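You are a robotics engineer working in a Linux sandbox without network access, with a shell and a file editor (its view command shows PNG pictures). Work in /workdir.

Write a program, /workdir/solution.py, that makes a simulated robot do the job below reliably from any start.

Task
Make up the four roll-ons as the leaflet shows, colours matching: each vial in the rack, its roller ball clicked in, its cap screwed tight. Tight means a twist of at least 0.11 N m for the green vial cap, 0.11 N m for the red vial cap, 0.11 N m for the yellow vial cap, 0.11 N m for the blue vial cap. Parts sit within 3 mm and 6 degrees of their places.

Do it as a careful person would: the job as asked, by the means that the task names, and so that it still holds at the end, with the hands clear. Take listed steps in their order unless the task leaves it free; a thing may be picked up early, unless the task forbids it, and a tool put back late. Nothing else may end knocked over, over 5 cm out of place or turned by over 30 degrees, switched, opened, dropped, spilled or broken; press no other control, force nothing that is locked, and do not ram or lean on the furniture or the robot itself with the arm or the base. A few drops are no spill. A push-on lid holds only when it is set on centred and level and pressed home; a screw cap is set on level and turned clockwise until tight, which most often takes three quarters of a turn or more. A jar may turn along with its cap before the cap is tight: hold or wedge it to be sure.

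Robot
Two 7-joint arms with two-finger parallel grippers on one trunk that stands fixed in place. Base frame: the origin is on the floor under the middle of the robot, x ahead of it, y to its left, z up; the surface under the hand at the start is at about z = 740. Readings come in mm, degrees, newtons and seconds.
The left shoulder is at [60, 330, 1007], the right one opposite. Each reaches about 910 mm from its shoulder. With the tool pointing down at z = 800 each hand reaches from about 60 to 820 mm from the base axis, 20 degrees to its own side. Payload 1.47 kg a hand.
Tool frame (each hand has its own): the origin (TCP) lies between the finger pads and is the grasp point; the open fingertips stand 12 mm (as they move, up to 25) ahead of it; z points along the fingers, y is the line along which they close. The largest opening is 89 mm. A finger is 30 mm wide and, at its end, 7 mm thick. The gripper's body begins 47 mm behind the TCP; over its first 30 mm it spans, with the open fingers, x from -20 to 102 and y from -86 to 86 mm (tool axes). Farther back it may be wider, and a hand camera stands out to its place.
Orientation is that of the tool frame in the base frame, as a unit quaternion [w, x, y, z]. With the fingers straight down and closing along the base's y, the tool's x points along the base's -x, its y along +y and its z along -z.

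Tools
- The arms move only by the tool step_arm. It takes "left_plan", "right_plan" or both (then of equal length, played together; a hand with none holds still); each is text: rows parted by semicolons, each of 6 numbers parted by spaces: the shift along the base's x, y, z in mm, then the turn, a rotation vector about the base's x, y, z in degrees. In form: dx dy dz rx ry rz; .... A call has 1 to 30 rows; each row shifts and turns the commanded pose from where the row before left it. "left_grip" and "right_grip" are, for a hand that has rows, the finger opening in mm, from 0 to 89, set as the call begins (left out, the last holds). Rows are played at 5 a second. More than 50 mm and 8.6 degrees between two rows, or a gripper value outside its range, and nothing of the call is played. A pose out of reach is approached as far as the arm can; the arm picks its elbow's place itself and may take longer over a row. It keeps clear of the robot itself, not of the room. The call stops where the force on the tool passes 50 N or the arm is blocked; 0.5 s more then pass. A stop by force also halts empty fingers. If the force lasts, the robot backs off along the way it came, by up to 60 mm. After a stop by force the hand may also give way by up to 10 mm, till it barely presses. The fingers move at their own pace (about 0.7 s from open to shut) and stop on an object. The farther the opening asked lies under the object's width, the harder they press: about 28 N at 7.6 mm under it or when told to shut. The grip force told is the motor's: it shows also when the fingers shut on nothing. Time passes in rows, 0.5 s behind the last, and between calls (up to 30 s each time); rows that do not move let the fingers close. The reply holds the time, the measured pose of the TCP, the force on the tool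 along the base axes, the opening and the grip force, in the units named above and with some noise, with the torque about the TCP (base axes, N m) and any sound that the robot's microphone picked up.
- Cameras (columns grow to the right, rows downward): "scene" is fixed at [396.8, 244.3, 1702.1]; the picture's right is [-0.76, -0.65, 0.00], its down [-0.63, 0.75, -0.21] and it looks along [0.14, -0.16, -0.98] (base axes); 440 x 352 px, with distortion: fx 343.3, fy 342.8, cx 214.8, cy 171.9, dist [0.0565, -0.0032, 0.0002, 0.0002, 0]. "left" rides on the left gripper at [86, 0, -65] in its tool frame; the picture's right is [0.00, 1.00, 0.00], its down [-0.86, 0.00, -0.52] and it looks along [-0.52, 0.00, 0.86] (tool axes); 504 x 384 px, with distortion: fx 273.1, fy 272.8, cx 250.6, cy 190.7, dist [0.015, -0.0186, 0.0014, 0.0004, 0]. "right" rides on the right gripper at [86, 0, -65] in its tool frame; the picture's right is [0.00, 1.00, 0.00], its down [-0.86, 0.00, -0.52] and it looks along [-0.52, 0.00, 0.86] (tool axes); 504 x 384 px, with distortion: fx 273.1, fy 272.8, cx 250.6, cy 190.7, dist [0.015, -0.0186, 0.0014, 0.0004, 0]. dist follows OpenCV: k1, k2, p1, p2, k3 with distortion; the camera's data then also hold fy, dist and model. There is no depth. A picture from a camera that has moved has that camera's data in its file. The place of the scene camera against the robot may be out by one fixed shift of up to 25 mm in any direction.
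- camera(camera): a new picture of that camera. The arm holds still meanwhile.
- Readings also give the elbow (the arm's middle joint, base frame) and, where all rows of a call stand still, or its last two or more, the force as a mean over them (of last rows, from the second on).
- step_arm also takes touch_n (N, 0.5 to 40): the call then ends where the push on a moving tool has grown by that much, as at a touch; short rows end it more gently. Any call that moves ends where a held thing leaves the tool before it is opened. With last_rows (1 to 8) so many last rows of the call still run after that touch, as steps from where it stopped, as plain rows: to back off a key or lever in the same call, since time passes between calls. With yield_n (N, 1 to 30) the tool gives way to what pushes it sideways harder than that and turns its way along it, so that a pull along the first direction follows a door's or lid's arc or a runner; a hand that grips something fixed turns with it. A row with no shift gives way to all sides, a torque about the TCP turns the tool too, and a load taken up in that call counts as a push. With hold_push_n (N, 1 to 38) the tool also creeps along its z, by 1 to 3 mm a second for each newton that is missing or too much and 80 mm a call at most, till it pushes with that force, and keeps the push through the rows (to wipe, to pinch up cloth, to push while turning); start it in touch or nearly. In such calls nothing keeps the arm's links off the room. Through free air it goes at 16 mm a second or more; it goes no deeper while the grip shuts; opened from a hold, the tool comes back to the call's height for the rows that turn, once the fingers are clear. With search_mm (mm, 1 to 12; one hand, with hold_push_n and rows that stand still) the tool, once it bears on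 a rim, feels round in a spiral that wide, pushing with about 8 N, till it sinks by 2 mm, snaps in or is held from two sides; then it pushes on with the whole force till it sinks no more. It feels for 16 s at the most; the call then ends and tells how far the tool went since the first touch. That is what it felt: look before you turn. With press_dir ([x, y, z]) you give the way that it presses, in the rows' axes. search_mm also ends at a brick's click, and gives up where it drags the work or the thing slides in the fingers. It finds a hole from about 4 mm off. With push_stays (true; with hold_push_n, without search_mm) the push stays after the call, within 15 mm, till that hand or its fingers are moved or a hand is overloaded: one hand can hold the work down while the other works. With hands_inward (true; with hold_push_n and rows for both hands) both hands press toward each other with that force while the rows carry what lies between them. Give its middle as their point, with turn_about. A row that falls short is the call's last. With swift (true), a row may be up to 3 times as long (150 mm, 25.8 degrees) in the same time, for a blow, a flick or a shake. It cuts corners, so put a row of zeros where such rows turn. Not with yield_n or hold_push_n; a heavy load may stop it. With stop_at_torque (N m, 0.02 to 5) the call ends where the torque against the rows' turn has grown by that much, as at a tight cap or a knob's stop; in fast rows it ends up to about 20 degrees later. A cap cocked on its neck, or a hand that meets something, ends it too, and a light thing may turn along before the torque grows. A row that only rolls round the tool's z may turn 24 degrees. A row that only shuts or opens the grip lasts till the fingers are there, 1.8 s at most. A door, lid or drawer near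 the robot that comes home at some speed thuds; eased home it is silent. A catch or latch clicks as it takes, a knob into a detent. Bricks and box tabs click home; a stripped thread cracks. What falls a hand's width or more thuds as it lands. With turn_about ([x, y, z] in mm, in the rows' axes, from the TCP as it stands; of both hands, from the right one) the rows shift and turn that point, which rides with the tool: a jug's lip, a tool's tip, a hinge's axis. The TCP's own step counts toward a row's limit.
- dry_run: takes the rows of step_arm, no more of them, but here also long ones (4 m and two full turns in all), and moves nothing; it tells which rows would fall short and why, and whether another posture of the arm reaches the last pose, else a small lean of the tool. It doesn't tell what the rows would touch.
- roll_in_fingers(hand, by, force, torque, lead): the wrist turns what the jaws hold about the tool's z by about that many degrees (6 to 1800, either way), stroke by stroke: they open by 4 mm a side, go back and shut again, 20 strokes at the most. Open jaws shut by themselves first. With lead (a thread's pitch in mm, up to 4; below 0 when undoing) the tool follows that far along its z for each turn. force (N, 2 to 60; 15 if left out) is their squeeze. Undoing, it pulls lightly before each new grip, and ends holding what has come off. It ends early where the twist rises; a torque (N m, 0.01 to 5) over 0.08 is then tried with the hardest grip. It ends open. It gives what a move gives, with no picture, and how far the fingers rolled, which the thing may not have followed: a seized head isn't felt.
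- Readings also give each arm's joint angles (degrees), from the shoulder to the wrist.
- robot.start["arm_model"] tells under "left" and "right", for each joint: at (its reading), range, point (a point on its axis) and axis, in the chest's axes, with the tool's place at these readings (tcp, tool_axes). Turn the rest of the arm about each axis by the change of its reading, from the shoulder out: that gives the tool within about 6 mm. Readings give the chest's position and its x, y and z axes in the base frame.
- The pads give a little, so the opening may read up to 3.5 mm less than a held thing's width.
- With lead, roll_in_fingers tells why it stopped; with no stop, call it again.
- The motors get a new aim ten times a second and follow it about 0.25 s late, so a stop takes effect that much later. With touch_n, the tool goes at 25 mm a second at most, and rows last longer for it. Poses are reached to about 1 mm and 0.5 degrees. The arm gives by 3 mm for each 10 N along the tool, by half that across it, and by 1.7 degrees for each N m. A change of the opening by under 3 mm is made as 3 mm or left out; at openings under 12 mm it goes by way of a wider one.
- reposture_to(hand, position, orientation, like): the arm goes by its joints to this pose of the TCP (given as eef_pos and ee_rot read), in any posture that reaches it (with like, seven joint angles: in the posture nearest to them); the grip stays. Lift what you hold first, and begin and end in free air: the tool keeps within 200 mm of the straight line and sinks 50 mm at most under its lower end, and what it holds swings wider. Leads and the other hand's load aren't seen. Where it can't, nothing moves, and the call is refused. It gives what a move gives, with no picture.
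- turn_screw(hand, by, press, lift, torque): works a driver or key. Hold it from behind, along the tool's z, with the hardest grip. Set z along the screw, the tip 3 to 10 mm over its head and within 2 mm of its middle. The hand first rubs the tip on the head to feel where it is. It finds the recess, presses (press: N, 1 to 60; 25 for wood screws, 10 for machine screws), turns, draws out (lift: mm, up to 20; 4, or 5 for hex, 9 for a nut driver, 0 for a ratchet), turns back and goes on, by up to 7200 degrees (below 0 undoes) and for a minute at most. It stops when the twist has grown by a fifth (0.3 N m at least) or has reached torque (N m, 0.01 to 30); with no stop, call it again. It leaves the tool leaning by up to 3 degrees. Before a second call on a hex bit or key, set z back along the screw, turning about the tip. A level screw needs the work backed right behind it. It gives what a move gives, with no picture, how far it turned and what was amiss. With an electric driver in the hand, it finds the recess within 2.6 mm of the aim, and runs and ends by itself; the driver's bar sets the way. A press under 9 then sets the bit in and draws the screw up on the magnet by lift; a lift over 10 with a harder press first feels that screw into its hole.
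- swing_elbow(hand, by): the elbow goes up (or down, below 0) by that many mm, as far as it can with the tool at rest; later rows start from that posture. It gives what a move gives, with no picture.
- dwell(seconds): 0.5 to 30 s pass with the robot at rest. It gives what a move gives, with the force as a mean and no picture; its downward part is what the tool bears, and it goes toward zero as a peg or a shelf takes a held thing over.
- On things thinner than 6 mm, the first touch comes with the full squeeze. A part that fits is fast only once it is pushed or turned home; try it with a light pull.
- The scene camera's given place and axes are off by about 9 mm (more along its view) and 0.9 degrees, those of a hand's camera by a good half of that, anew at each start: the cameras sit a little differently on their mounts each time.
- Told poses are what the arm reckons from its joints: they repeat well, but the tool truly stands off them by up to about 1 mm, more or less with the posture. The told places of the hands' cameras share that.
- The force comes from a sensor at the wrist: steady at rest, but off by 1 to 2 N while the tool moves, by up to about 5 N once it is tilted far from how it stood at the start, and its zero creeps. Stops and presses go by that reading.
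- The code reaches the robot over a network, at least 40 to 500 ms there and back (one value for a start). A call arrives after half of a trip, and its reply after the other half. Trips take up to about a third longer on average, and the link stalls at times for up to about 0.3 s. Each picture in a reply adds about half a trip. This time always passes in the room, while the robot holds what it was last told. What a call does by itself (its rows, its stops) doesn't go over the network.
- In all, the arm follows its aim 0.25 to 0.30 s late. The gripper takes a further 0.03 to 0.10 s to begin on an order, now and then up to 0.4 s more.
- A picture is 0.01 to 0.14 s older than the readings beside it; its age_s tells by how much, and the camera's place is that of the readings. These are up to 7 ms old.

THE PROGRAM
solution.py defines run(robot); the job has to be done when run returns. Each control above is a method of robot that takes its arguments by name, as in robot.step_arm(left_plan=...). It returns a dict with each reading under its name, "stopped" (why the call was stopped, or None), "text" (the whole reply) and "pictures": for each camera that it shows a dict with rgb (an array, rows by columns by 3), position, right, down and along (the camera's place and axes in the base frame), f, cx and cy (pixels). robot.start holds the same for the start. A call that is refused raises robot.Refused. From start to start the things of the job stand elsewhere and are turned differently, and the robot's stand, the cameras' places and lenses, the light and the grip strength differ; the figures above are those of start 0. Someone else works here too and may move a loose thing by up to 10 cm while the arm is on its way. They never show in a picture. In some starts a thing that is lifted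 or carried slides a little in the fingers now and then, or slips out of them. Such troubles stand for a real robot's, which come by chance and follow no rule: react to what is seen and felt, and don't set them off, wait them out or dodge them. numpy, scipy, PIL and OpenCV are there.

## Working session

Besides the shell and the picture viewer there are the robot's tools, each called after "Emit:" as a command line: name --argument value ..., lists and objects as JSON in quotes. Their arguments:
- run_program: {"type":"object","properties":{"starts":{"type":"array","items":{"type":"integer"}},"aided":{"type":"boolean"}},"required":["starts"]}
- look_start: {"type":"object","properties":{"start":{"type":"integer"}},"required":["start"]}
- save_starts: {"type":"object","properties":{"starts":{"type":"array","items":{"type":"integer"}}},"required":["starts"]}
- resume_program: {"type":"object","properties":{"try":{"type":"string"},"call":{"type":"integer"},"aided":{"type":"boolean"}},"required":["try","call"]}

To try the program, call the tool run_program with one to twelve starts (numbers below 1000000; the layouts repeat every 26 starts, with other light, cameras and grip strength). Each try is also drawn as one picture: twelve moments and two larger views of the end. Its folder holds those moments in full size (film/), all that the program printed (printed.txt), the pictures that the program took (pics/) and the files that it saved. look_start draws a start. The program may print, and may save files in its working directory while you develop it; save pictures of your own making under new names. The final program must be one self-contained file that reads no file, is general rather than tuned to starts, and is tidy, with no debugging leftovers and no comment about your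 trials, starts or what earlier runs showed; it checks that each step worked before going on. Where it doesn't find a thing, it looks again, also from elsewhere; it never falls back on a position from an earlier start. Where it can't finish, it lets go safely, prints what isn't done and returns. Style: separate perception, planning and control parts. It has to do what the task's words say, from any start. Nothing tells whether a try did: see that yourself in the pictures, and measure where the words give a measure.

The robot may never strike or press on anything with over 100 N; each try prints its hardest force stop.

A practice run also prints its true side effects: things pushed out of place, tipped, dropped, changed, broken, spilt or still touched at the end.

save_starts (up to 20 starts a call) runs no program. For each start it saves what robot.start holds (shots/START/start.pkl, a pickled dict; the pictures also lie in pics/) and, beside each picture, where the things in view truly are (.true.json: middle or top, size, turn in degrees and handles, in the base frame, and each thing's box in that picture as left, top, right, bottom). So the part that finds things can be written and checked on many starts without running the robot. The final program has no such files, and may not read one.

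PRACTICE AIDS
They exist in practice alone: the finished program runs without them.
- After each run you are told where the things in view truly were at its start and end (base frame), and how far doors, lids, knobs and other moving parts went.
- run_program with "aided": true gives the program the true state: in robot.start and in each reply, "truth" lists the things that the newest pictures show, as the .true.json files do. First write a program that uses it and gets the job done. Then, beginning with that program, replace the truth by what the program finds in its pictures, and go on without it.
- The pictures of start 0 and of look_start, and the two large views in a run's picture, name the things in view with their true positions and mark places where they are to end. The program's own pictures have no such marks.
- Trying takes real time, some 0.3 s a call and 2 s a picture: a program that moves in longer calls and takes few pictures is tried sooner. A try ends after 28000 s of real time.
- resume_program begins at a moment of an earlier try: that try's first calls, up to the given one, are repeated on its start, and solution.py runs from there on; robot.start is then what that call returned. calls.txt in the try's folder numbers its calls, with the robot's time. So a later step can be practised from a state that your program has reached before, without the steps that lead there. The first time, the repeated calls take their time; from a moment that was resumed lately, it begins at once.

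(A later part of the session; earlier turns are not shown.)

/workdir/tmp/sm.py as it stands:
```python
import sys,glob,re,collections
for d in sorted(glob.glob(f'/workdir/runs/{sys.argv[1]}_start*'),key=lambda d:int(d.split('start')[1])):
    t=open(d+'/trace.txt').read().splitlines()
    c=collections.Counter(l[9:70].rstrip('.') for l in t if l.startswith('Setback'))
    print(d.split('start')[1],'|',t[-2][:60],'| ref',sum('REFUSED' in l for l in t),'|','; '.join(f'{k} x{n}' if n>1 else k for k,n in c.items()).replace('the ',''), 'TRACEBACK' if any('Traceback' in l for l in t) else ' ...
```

Emit:
run_program --starts '[12,13,14,15,16,17,18,19,20,21,22,25]' --aided true

```text
start 12: the program ran to its end; ended at 1209 s after 583 calls; force stops 0; side effects: none; picture: runs/022_start12/film.png
truly, at the start (base frame, mm): vial rack middle [525.0, 81.0, 765.0], turned -65.0 degrees; rosemary oil vial middle [590.0, 221.0, 784.0], turned -81.0 degrees; hibiscus oil vial middle [495.0, 248.0, 784.0], turned 76.0 degrees; argan oil vial middle [559.0, 291.0, 784.0], turned -68.0 degrees; mint oil vial middle [632.0, 258.0, 784.0], turned -140.0 degrees; green roller ball middle [644.0, -52.0, 755.0], turned 135.0 degrees; green vial cap middle [615.0, -155.0, 760.0], turned -101.0 degrees; red roller ball middle [667.0, 53.0, 755.0], turned -144.0 degrees; red vial cap middle [527.0, -187.0, 760.0], turned 79.0 degrees; yellow roller ball middle [625.0, -98.0, 755.0], turned 75.0 degrees; yellow vial cap middle [503.0, -98.0, 760.0], turned 152.0 degrees; blue roller ball middle [713.0, 173.0, 755.0], turned 177.0 degrees; blue vial cap middle [628.0, -264.0, 752.0], turned -116.0 degrees; roll-on kit board middle [616.0, 52.0, 749.0], turned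 -88.0 degrees
truly, at the end (base frame, mm): vial rack middle [525.0, 81.0, 765.0], turned -65.0 degrees; rosemary oil vial middle [502.0, 153.0, 796.0], turned -68.0 degrees; hibiscus oil vial middle [523.0, 108.0, 796.0], turned 112.0 degrees; argan oil vial middle [544.0, 63.0, 796.0], turned -68.0 degrees; mint oil vial middle [565.0, 17.0, 796.0], turned -158.0 degrees; green vial cap middle [502.0, 153.0, 836.0], turned 18.0 degrees; red vial cap middle [523.0, 108.0, 836.0], turned 20.0 degrees; yellow vial cap middle [544.0, 63.0, 836.0], turned 20.0 degrees; blue vial cap middle [565.0, 17.0, 836.0], turned 26.0 degrees
REFUSED reposture_to it found no way there; nothing moved|REFUSED reposture_to it found no way there; nothing moved|All four roll-ons are made up.|real 1334 s, of it in calls 1213

start 13: the program ran to its end; ended at 1277 s after 648 calls; force stops 0; side effects: none; picture: runs/022_start13/film.png
truly, at the start (base frame, mm): vial rack middle [543.0, -162.0, 764.0], turned 21.0 degrees; rosemary oil vial middle [740.0, 148.0, 784.0], turned -14.0 degrees; hibiscus oil vial middle [554.0, 66.0, 784.0], turned -39.0 degrees; argan oil vial middle [538.0, 170.0, 784.0], turned 176.0 degrees; mint oil vial middle [705.0, 61.0, 784.0], turned 44.0 degrees; green roller ball middle [642.0, 66.0, 755.0], turned -104.0 degrees; green vial cap middle [736.0, -289.0, 760.0], turned 38.0 degrees; red roller ball middle [644.0, -277.0, 755.0], turned 177.0 degrees; red vial cap middle [565.0, -335.0, 765.0], turned -91.0 degrees; yellow roller ball middle [728.0, -10.0, 755.0], turned -107.0 degrees; yellow vial cap middle [557.0, -45.0, 760.0], turned 42.0 degrees; blue roller ball middle [678.0, -14.0, 755.0], turned -110.0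 degrees; blue vial cap middle [711.0, -365.0, 760.0], turned 134.0 degrees; roll-on kit board middle [620.0, -96.0, 749.0], turned -91.0 degrees
truly, at the end (base frame, mm): vial rack middle [541.0, -161.0, 764.0], turned 22.0 degrees; rosemary oil vial middle [467.0, -179.0, 794.0], turned -71.0 degrees; hibiscus oil vial middle [514.0, -161.0, 794.0], turned -161.0 degrees; argan oil vial middle [560.0, -143.0, 795.0], turned 109.0 degrees; mint oil vial middle [607.0, -124.0, 796.0], turned 19.0 degrees; green vial cap middle [467.0, -179.0, 834.0], turned -48.0 degrees; red vial cap middle [513.0, -161.0, 834.0], turned -89.0 degrees; yellow roller ball middle [560.0, -143.0, 835.0], turned 77.0 degrees; yellow vial cap middle [560.0, -143.0, 835.0], turned -51.0 degrees; blue roller ball middle [606.0, -124.0, 836.0], turned 124.0 degrees; blue vial cap middle [606.0, -124.0, 836.0], turned 127.0 degrees
All four roll-ons are made up.|real 1468 s, of it in calls 1331

start 14: the program ran to its end; ended at 1214 s after 638 calls; force stops 0; side effects: none; picture: runs/022_start14/film.png
truly, at the start (base frame, mm): vial rack middle [479.0, 105.0, 763.0], turned -84.0 degrees; rosemary oil vial middle [798.0, 215.0, 752.0], turned -173.0 degrees; hibiscus oil vial middle [568.0, 130.0, 784.0], turned -102.0 degrees; argan oil vial middle [568.0, 200.0, 784.0], turned -70.0 degrees; mint oil vial middle [654.0, -65.0, 784.0], turned -66.0 degrees; green roller ball middle [649.0, -190.0, 755.0], turned -141.0 degrees; green vial cap middle [687.0, 83.0, 760.0], turned 158.0 degrees; red roller ball middle [729.0, 133.0, 755.0], turned -90.0 degrees; red vial cap middle [526.0, -265.0, 760.0], turned 121.0 degrees; yellow roller ball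 middle [668.0, -229.0, 755.0], turned -148.0 degrees; yellow vial cap middle [503.0, -166.0, 760.0], turned -177.0 degrees; blue roller ball middle [605.0, 49.0, 755.0], turned -141.0 degrees; blue vial cap middle [688.0, -286.0, 760.0], turned 157.0 degrees; roll-on kit board middle [618.0, -40.0, 749.0], turned -90.0 degrees
truly, at the end (base frame, mm): vial rack middle [477.0, 104.0, 762.0], turned -86.0 degrees; rosemary oil vial middle [477.0, 180.0, 794.0], turned 3.0 degrees; hibiscus oil vial middle [480.0, 130.0, 794.0], turned 3.0 degrees; argan oil vial middle [484.0, 80.0, 794.0], turned -88.0 degrees; mint oil vial middle [488.0, 30.0, 795.0], turned 3.0 degrees; green vial cap middle [471.0, 180.0, 834.0], turned -118.0 degrees; red vial cap middle [475.0, 130.0, 834.0], turned -11.0 degrees; yellow vial cap middle [479.0, 80.0, 834.0], turned 24.0 degrees; blue vial cap middle [482.0, 30.0, 834.0], turned 116.0 degrees
REFUSED reposture_to it found no way there; nothing moved|All four roll-ons are made up.|real 1399 s, of it in calls 1263

start 15: the program ran to its end; ended at 1531 s after 672 calls; force stops 0; side effects: none; picture: runs/022_start15/film.png
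truly, at the start (base frame, mm): vial rack middle [534.0, -74.0, 765.0], turned 114.0 degrees; rosemary oil vial middle [601.0, 156.0, 784.0], turned -151.0 degrees; hibiscus oil vial middle [452.0, 101.0, 776.0], turned -137.0 degrees; argan oil vial middle [505.0, 149.0, 784.0], turned 17.0 degrees; mint oil vial middle [649.0, -129.0, 784.0], turned 95.0 degrees; green roller ball middle [680.0, 95.0, 755.0], turned 163.0 degrees; green vial cap middle [763.0, -298.0, 752.0], turned 1.0 degrees; red roller ball middle [721.0, 68.0, 755.0], turned -129.0 degrees; red vial cap middle [518.0, -349.0, 760.0], turned 77.0 degrees; yellow roller ball middle [609.0, 101.0, 755.0], turned -77.0 degrees; yellow vial cap middle [481.0, -221.0, 757.0], turned 144.0 degrees; blue roller ball middle [760.0, 80.0, 747.0], turned -96.0 degrees; blue vial cap middle [641.0, -406.0, 752.0], turned -27.0 degrees; roll-on kit board middle [618.0, -90.0, 749.0], turned -90.0 degrees
truly, at the end (base frame, mm): vial rack middle [538.0, -72.0, 765.0], turned 114.0 degrees; rosemary oil vial middle [559.0, -145.0, 796.0], turned -69.0 degrees; hibiscus oil vial middle [539.0, -99.0, 796.0], turned 112.0 degrees; argan oil vial middle [519.0, -54.0, 796.0], turned -158.0 degrees; mint oil vial middle [498.0, -8.0, 796.0], turned -68.0 degrees; green vial cap middle [559.0, -145.0, 836.0], turned -168.0 degrees; red vial cap middle [539.0, -99.0, 836.0], turned 31.0 degrees; yellow vial cap middle [519.0, -54.0, 836.0], turned 51.0 degrees; blue vial cap middle [498.0, -8.0, 836.0], turned -44.0 degrees
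REFUSED reposture_to it found no way there; nothing moved|REFUSED reposture_to it found no way there; nothing moved|REFUSED reposture_to it found no way there; nothing moved|REFUSED reposture_to it found no way there; nothing moved|REFUSED reposture_to it found no way there; nothing moved|All four roll-ons are made up.|real 1709 s, of it in calls 1567

start 16: the program ran to its end; ended at 1066 s after 552 calls; force stops 0; side effects: none; picture: runs/022_start16/film.png
truly, at the start (base frame, mm): vial rack middle [520.0, -37.0, 764.0], turned 172.0 degrees; rosemary oil vial middle [650.0, 179.0, 784.0], turned 104.0 degrees; hibiscus oil vial middle [487.0, 83.0, 784.0], turned 31.0 degrees; argan oil vial middle [506.0, 164.0, 784.0], turned 108.0 degrees; mint oil vial middle [656.0, -90.0, 784.0], turned 0.0 degrees; green roller ball middle [679.0, 26.0, 755.0], turned -75.0 degrees; green vial cap middle [723.0, -270.0, 759.0], turned 112.0 degrees; red roller ball middle [650.0, -252.0, 755.0], turned -53.0 degrees; red vial cap middle [494.0, -292.0, 760.0], turned -160.0 degrees; yellow roller ball middle [684.0, -225.0, 755.0], turned -69.0 degrees; yellow vial cap middle [443.0, -228.0, 752.0], turned 122.0 degrees; blue roller ball middle [637.0, -155.0, 755.0], turned 66.0 degrees; blue vial cap middle [692.0, -343.0, 760.0], turned 133.0 degrees; roll-on kit board middle [607.0, -93.0, 749.0], turned -91.0 degrees
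truly, at the end (base frame, mm): vial rack middle [514.0, -44.0, 764.0], turned 170.0 degrees; rosemary oil vial middle [585.0, -68.0, 796.0], turned -13.0 degrees; hibiscus oil vial middle [536.0, -59.0, 795.0], turned -13.0 degrees; argan oil vial middle [487.0, -50.0, 794.0], turned 77.0 degrees; mint oil vial middle [438.0, -41.0, 793.0], turned -103.0 degrees; green vial cap middle [585.0, -68.0, 836.0], turned 92.0 degrees; red vial cap middle [535.0, -59.0, 835.0], turned 56.0 degrees; yellow vial cap middle [486.0, -50.0, 834.0], turned 80.0 degrees; blue vial cap middle [437.0, -41.0, 833.0], turned -57.0 degrees
All four roll-ons are made up.|real 1231 s, of it in calls 1129

start 17: the program ran to its end; ended at 1237 s after 553 calls; force stops 0; side effects: none; picture: runs/022_start17/film.png
truly, at the start (base frame, mm): vial rack middle [538.0, 75.0, 765.0], turned -103.0 degrees; rosemary oil vial middle [599.0, 393.0, 752.0], turned 84.0 degrees; hibiscus oil vial middle [502.0, 269.0, 784.0], turned -120.0 degrees; argan oil vial middle [548.0, 286.0, 784.0], turned -126.0 degrees; mint oil vial middle [679.0, 206.0, 784.0], turned 12.0 degrees; green roller ball middle [724.0, 222.0, 755.0], turned -77.0 degrees; green vial cap middle [725.0, -89.0, 760.0], turned 104.0 degrees; red roller ball middle [737.0, 116.0, 755.0], turned -171.0 degrees; red vial cap middle [561.0, -157.0, 760.0], turned -166.0 degrees; yellow roller ball middle [643.0, 48.0, 755.0], turned 160.0 degrees; yellow vial cap middle [588.0, -107.0, 760.0], turned 98.0 degrees; blue roller ball middle [732.0, 160.0, 755.0], turned 178.0 degrees; blue vial cap middle [728.0, -170.0, 760.0], turned -139.0 degrees; roll-on kit board middle [618.0, 60.0, 749.0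], turned -90.0 degrees
truly, at the end (base frame, mm): vial rack middle [536.0, 86.0, 765.0], turned -104.0 degrees; rosemary oil vial middle [564.0, 156.0, 796.0], turned -107.0 degrees; hibiscus oil vial middle [552.0, 108.0, 796.0], turned -107.0 degrees; argan oil vial middle [540.0, 59.0, 796.0], turned 163.0 degrees; mint oil vial middle [527.0, 11.0, 796.0], turned -17.0 degrees; green vial cap middle [564.0, 156.0, 836.0], turned 6.0 degrees; red vial cap middle [552.0, 108.0, 836.0], turned -18.0 degrees; yellow vial cap middle [540.0, 59.0, 836.0], turned 12.0 degrees; blue roller ball middle [527.0, 11.0, 836.0], turned 153.0 degrees; blue vial cap middle [527.0, 11.0, 836.0], turned 127.0 degrees
REFUSED reposture_to it found no way there; nothing moved|All four roll-ons are made up.|real 1414 s, of it in calls 1290

start 18: the program ran to its end; ended at 1724 s after 804 calls; force stops 0; side effects: none; picture: runs/022_start18/film.png
truly, at the start (base frame, mm): vial rack middle [622.0, 18.0, 765.0], turned -89.0 degrees; rosemary oil vial middle [637.0, 180.0, 784.0], turned -33.0 degrees; hibiscus oil vial middle [530.0, 224.0, 784.0], turned -131.0 degrees; argan oil vial middle [606.0, 258.0, 784.0], turned -69.0 degrees; mint oil vial middle [778.0, 157.0, 784.0], turned -113.0 degrees; green roller ball middle [774.0, -99.0, 755.0], turned 88.0 degrees; green vial cap middle [708.0, -24.0, 760.0], turned 93.0 degrees; red roller ball middle [747.0, -195.0, 755.0], turned 171.0 degrees; red vial cap middle [555.0, -188.0, 760.0], turned 46.0 degrees; yellow roller ball middle [664.0, -151.0, 755.0], turned -117.0 degrees; yellow vial cap middle [508.0, -153.0, 752.0], turned 50.0 degrees; blue roller ball middle [766.0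, -38.0, 755.0], turned -152.0 degrees; blue vial cap middle [636.0, -249.0, 760.0], turned 105.0 degrees; roll-on kit board middle [662.0, 20.0, 749.0], turned -89.0 degrees
truly, at the end (base frame, mm): vial rack middle [622.0, 19.0, 765.0], turned -89.0 degrees; rosemary oil vial middle [630.0, 94.0, 796.0], turned 89.0 degrees; hibiscus oil vial middle [631.0, 44.0, 796.0], turned -91.0 degrees; argan oil vial middle [632.0, -6.0, 796.0], turned -1.0 degrees; mint oil vial middle [633.0, -56.0, 796.0], turned 89.0 degrees; green vial cap middle [630.0, 94.0, 836.0], turned -8.0 degrees; red vial cap middle [631.0, 44.0, 836.0], turned 16.0 degrees; yellow vial cap middle [632.0, -6.0, 836.0], turned 156.0 degrees; blue roller ball middle [633.0, -56.0, 836.0], turned 166.0 degrees; blue vial cap middle [633.0, -56.0, 836.0], turned 106.0 degrees
REFUSED reposture_to it found no way there; nothing moved|Setback: the green cap did not go into its place.|REFUSED reposture_to it found no way there; nothing moved|REFUSED reposture_to it found no way there; nothing moved|Setback: the fingers missed the blue cap.|Setback: the blue cap is not where it was.|All four roll-ons are made up.|real 1827 s, of it in calls 1680

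start 19: the program ran to its end; ended at 1833 s after 1012 calls; force stops 0; side effects: ro ball3 on the floor; picture: runs/022_start19/film.png
truly, at the start (base frame, mm): vial rack middle [616.0, -22.0, 765.0], turned -91.0 degrees; rosemary oil vial middle [771.0, 197.0, 784.0], turned -2.0 degrees; hibiscus oil vial middle [543.0, 156.0, 784.0], turned 10.0 degrees; argan oil vial middle [543.0, 216.0, 784.0], turned 153.0 degrees; mint oil vial middle [776.0, 140.0, 784.0], turned -53.0 degrees; green roller ball middle [721.0, 167.0, 755.0], turned 150.0 degrees; green vial cap middle [691.0, 19.0, 760.0], turned 160.0 degrees; red roller ball middle [675.0, -230.0, 755.0], turned -116.0 degrees; red vial cap middle [567.0, -230.0, 760.0], turned 116.0 degrees; yellow roller ball middle [676.0, -163.0, 755.0], turned 91.0 degrees; yellow vial cap middle [554.0, -183.0, 760.0], turned 76.0 degrees; blue roller ball middle [781.0, -49.0, 755.0], turned -113.0 degrees; blue vial cap middle [705.0, -374.0, 752.0], turned 28.0 degrees; roll-on kit board middle [656.0, -22.0, 749.0], turned -91.0 degrees
truly, at the end (base frame, mm): vial rack middle [615.0, -21.0, 765.0], turned -91.0 degrees; rosemary oil vial middle [626.0, 54.0, 796.0], turned -92.0 degrees; hibiscus oil vial middle [626.0, 4.0, 796.0], turned -3.0 degrees; argan oil vial middle [625.0, -46.0, 796.0], turned -3.0 degrees; mint oil vial middle [624.0, -97.0, 796.0], turned 180.0 degrees; green vial cap middle [626.0, 54.0, 836.0], turned 134.0 degrees; red vial cap middle [626.0, 4.0, 836.0], turned 0.0 degrees; yellow vial cap middle [625.0, -46.0, 836.0], turned -24.0 degrees; blue vial cap middle [705.0, -374.0, 752.0], turned 28.0 degrees
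Setback: the right arm was stopped: stopped (right hand): the held thing left the tool; th|Setback: the blue roller ball is nowhere to be seen.|Setback: the blue roller ball is nowhere to be seen.|Setback: the blue roller ball is nowhere to be seen.|Setback: the blue roller ball is nowhere to be seen.|Setback: the blue roller ball is nowhere to be seen.|Not done: blue roller ball, blue cap.|real 1796 s, of it in calls 1620

start 20: the program ran to its end; ended at 1313 s after 695 calls; force stops 0; side effects: none; picture: runs/022_start20/film.png
truly, at the start (base frame, mm): vial rack middle [578.0, 60.0, 765.0], turned -90.0 degrees; rosemary oil vial middle [796.0, 301.0, 752.0], turned 4.0 degrees; hibiscus oil vial middle [551.0, 240.0, 784.0], turned 1.0 degrees; argan oil vial middle [568.0, 300.0, 784.0], turned -70.0 degrees; mint oil vial middle [672.0, 275.0, 784.0], turned -59.0 degrees; green roller ball middle [626.0, 267.0, 755.0], turned 157.0 degrees; green vial cap middle [651.0, 28.0, 760.0], turned 163.0 degrees; red roller ball middle [732.0, 255.0, 755.0], turned 169.0 degrees; red vial cap middle [498.0, -201.0, 760.0], turned 19.0 degrees; yellow roller ball middle [683.0, -69.0, 755.0], turned 158.0 degrees; yellow vial cap middle [540.0, -113.0, 760.0], turned 116.0 degrees; blue roller ball middle [665.0, -37.0, 755.0], turned -117.0 degrees; blue vial cap middle [653.0, -260.0, 752.0], turned -41.0 degrees
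truly, at the end (base frame, mm): vial rack middle [572.0, 65.0, 765.0], turned -91.0 degrees; rosemary oil vial middle [583.0, 140.0, 796.0], turned 177.0 degrees; hibiscus oil vial middle [582.0, 90.0, 796.0], turned 176.0 degrees; argan oil vial middle [581.0, 40.0, 796.0], turned 86.0 degrees; mint oil vial middle [580.0, -10.0, 796.0], turned -4.0 degrees; green vial cap middle [583.0, 140.0, 836.0], turned -22.0 degrees; red vial cap middle [582.0, 90.0, 836.0], turned -24.0 degrees; yellow vial cap middle [581.0, 40.0, 836.0], turned 13.0 degrees; blue vial cap middle [580.0, -10.0, 836.0], turned 43.0 degrees
REFUSED reposture_to it found no way there; nothing moved|Setback: the right arm was stopped: stopped (right hand): the held thing left the tool; th|All four roll-ons are made up.|real 1495 s, of it in calls 1345

start 21: the program ran to its end; ended at 1322 s after 691 calls; force stops 0; side effects: none; picture: runs/022_start21/film.png
truly, at the start (base frame, mm): vial rack middle [539.0, -73.0, 763.0], turned -127.0 degrees; rosemary oil vial middle [635.0, 241.0, 784.0], turned 21.0 degrees; hibiscus oil vial middle [511.0, 210.0, 776.0], turned -106.0 degrees; argan oil vial middle [520.0, 264.0, 776.0], turned -45.0 degrees; mint oil vial middle [753.0, 147.0, 784.0], turned -86.0 degrees; green roller ball middle [673.0, 208.0, 755.0], turned -47.0 degrees; green vial cap middle [716.0, -105.0, 760.0], turned 47.0 degrees; red roller ball middle [661.0, -87.0, 755.0], turned 140.0 degrees; red vial cap middle [518.0, -234.0, 752.0], turned 94.0 degrees; yellow roller ball middle [757.0, 188.0, 755.0], turned -102.0 degrees; yellow vial cap middle [542.0, 147.0, 759.0], turned 81.0 degrees; blue roller ball middle [685.0, 143.0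, 755.0], turned -135.0 degrees; blue vial cap middle [638.0, -318.0, 752.0], turned -16.0 degrees; roll-on kit board middle [665.0, 16.0, 749.0], turned -90.0 degrees; folded yellow t-shirt middle [842.0, 798.0, 899.0], turned -89.0 degrees; folded yellow t-shirt middle [851.0, 802.0, 878.0], turned -91.0 degrees
truly, at the end (base frame, mm): vial rack middle [539.0, -74.0, 763.0], turned -126.0 degrees; rosemary oil vial middle [589.0, -20.0, 798.0], turned -128.0 degrees; hibiscus oil vial middle [560.0, -60.0, 796.0], turned -129.0 degrees; argan oil vial middle [530.0, -101.0, 794.0], turned -128.0 degrees; mint oil vial middle [500.0, -141.0, 791.0], turned 141.0 degrees; green vial cap middle [586.0, -20.0, 838.0], turned -58.0 degrees; red vial cap middle [557.0, -60.0, 836.0], turned -20.0 degrees; yellow vial cap middle [527.0, -101.0, 834.0], turned -16.0 degrees; blue vial cap middle [497.0, -141.0, 831.0], turned 129.0 degrees
REFUSED reposture_to it found no way there; nothing moved|REFUSED reposture_to it found no way there; nothing moved|REFUSED reposture_to it found no way there; nothing moved|REFUSED reposture_to it found no way there; nothing moved|Setback: there is no free way for the arm.|REFUSED reposture_to it found no way there; nothing moved|All four roll-ons are made up.|real 1517 s, of it in calls 1372

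start 22: the program ran to its end; ended at 1396 s after 666 calls; force stops 0; side effects: none; picture: runs/022_start22/film.png
truly, at the start (base frame, mm): vial rack middle [543.0, -80.0, 764.0], turned 5.0 degrees; rosemary oil vial middle [727.0, 291.0, 776.0], turned 6.0 degrees; hibiscus oil vial middle [569.0, 123.0, 784.0], turned -102.0 degrees; argan oil vial middle [527.0, 185.0, 784.0], turned 100.0 degrees; mint oil vial middle [692.0, 105.0, 784.0], turned 31.0 degrees; green roller ball middle [746.0, -125.0, 755.0], turned -145.0 degrees; green vial cap middle [710.0, -238.0, 760.0], turned 65.0 degrees; red roller ball middle [743.0, 80.0, 755.0], turned -64.0 degrees; red vial cap middle [513.0, -257.0, 760.0], turned 11.0 degrees; yellow roller ball middle [767.0, 115.0, 747.0], turned 11.0 degrees; yellow vial cap middle [515.0, 80.0, 760.0], turned 9.0 degrees; blue roller ball middle [647.0, 161.0, 755.0], turned -119.0 degrees; blue vial cap middle [714.0, -367.0, 752.0], turned -139.0 degrees; roll-on kit board middle [620.0, -47.0, 749.0], turned -90.0 degrees
truly, at the end (base frame, mm): vial rack middle [543.0, -81.0, 764.0], turned 5.0 degrees; rosemary oil vial middle [467.0, -77.0, 794.0], turned 2.0 degrees; hibiscus oil vial middle [517.0, -73.0, 794.0], turned 2.0 degrees; argan oil vial middle [566.0, -69.0, 795.0], turned -87.0 degrees; mint oil vial middle [616.0, -65.0, 796.0], turned 2.0 degrees; green vial cap middle [466.0, -77.0, 834.0], turned -41.0 degrees; red vial cap middle [516.0, -73.0, 834.0], turned 79.0 degrees; yellow vial cap middle [566.0, -69.0, 835.0], turned -69.0 degrees; blue vial cap middle [616.0, -65.0, 836.0], turned -96.0 degrees
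Setback: the red roller ball does not sit in the fingers as it should.|REFUSED reposture_to it found no way there; nothing moved|REFUSED reposture_to it found no way there; nothing moved|REFUSED reposture_to it found no way there; nothing moved|All four roll-ons are made up.|real 1506 s, of it in calls 1378

start 25: the program ran to its end; ended at 1649 s after 825 calls; force stops 0; side effects: none; picture: runs/022_start25/film.png
truly, at the start (base frame, mm): vial rack middle [584.0, -128.0, 765.0], turned 58.0 degrees; rosemary oil vial middle [859.0, 93.0, 752.0], turned -114.0 degrees; hibiscus oil vial middle [555.0, 81.0, 784.0], turned 0.0 degrees; argan oil vial middle [618.0, 100.0, 784.0], turned -70.0 degrees; mint oil vial middle [660.0, 19.0, 784.0], turned -87.0 degrees; green roller ball middle [710.0, -116.0, 755.0], turned -127.0 degrees; green vial cap middle [717.0, -264.0, 760.0], turned 168.0 degrees; red roller ball middle [714.0, -43.0, 755.0], turned 163.0 degrees; red vial cap middle [557.0, -396.0, 760.0], turned 52.0 degrees; yellow roller ball middle [680.0, -266.0, 755.0], turned 140.0 degrees; yellow vial cap middle [561.0, -276.0, 760.0], turned 134.0 degrees; blue roller ball middle [818.0, -339.0, 747.0], turned 30.0 degrees; blue vial cap middle [679.0, -396.0, 760.0], turned -126.0 degrees; folded yellow t-shirt middle [843.0, 647.0, 899.0], turned -89.0 degrees; folded yellow t-shirt middle [851.0, 652.0, 878.0], turned -91.0 degrees; linen board middle [848.0, 650.0, 864.0], turned -90.0 degrees
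truly, at the end (base frame, mm): vial rack middle [583.0, -113.0, 765.0], turned 57.0 degrees; rosemary oil vial middle [535.0, -171.0, 796.0], turned -35.0 degrees; hibiscus oil vial middle [561.0, -129.0, 796.0], turned 146.0 degrees; argan oil vial middle [588.0, -87.0, 796.0], turned 56.0 degrees; mint oil vial middle [615.0, -45.0, 796.0], turned -125.0 degrees; green roller ball middle [535.0, -171.0, 836.0], turned 111.0 degrees; green vial cap middle [535.0, -171.0, 836.0], turned 16.0 degrees; red vial cap middle [561.0, -129.0, 836.0], turned -48.0 degrees; yellow vial cap middle [588.0, -87.0, 836.0], turned -15.0 degrees; blue vial cap middle [615.0, -45.0, 836.0], turned -17.0 degrees
Setback: the red roller ball is not where it was.|Setback: the yellow roller ball did not go into its place.|REFUSED reposture_to it found no way there; nothing moved|REFUSED reposture_to it found no way there; nothing moved|Setback: the green cap did not go into its place.|REFUSED reposture_to it found no way there; nothing moved|All four roll-ons are made up.|real 1858 s, of it in calls 1709
```

```bash
cd /workdir && wc -l src/*.py && python3 tmp/sm.py 022
```

```text
   110 src/a_geometry.py
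   166 src/b_models.py
   128 src/c_vision.py
   189 src/d_fixtures.py
   279 src/e_parts.py
   130 src/e_track.py
   118 src/f_arm.py
   127 src/g_world.py
   152 src/h_motion.py
   319 src/i_transfer.py
   106 src/j_control.py
   506 src/k_job.py
  2330 total
12 | All four roll-ons are made up. | ref 2 |  
13 | All four roll-ons are made up. | ref 0 |  
14 | All four roll-ons are made up. | ref 1 |  
15 | All four roll-ons are made up. | ref 5 |  
16 | All four roll-ons are made up. | ref 0 |  
17 | All four roll-ons are made up. | ref 1 |  
18 | All four roll-ons are made up. | ref 5 | red vial does not sit in fingers as it should; blue vial slipped out of fingers; green roller ball does not sit in fingers as it shoul; green cap did not go into its place; fingers missed blue cap; blue cap is not where it was 
19 | Not done: blue roller ball, blue cap. | ref 1 | fingers missed blue roller ball; blue roller ball is not where it was; right arm was stopped: stopped (right hand): held thi; blue roller ball is nowhere to be seen x5 
20 | All four roll-ons are made up. | ref 1 | right arm was stopped: stopped (right hand): held thi 
21 | All four roll-ons are made up. | ref 7 | there is no free way for arm 
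22 | All four roll-ons are made up. | ref 3 | red roller ball does not sit in fingers as it should 
25 | All four roll-ons are made up. | ref 3 | fingers missed red roller ball; red roller ball is not where it was; yellow roller ball did not go into its place; green cap did not go into its place 
```

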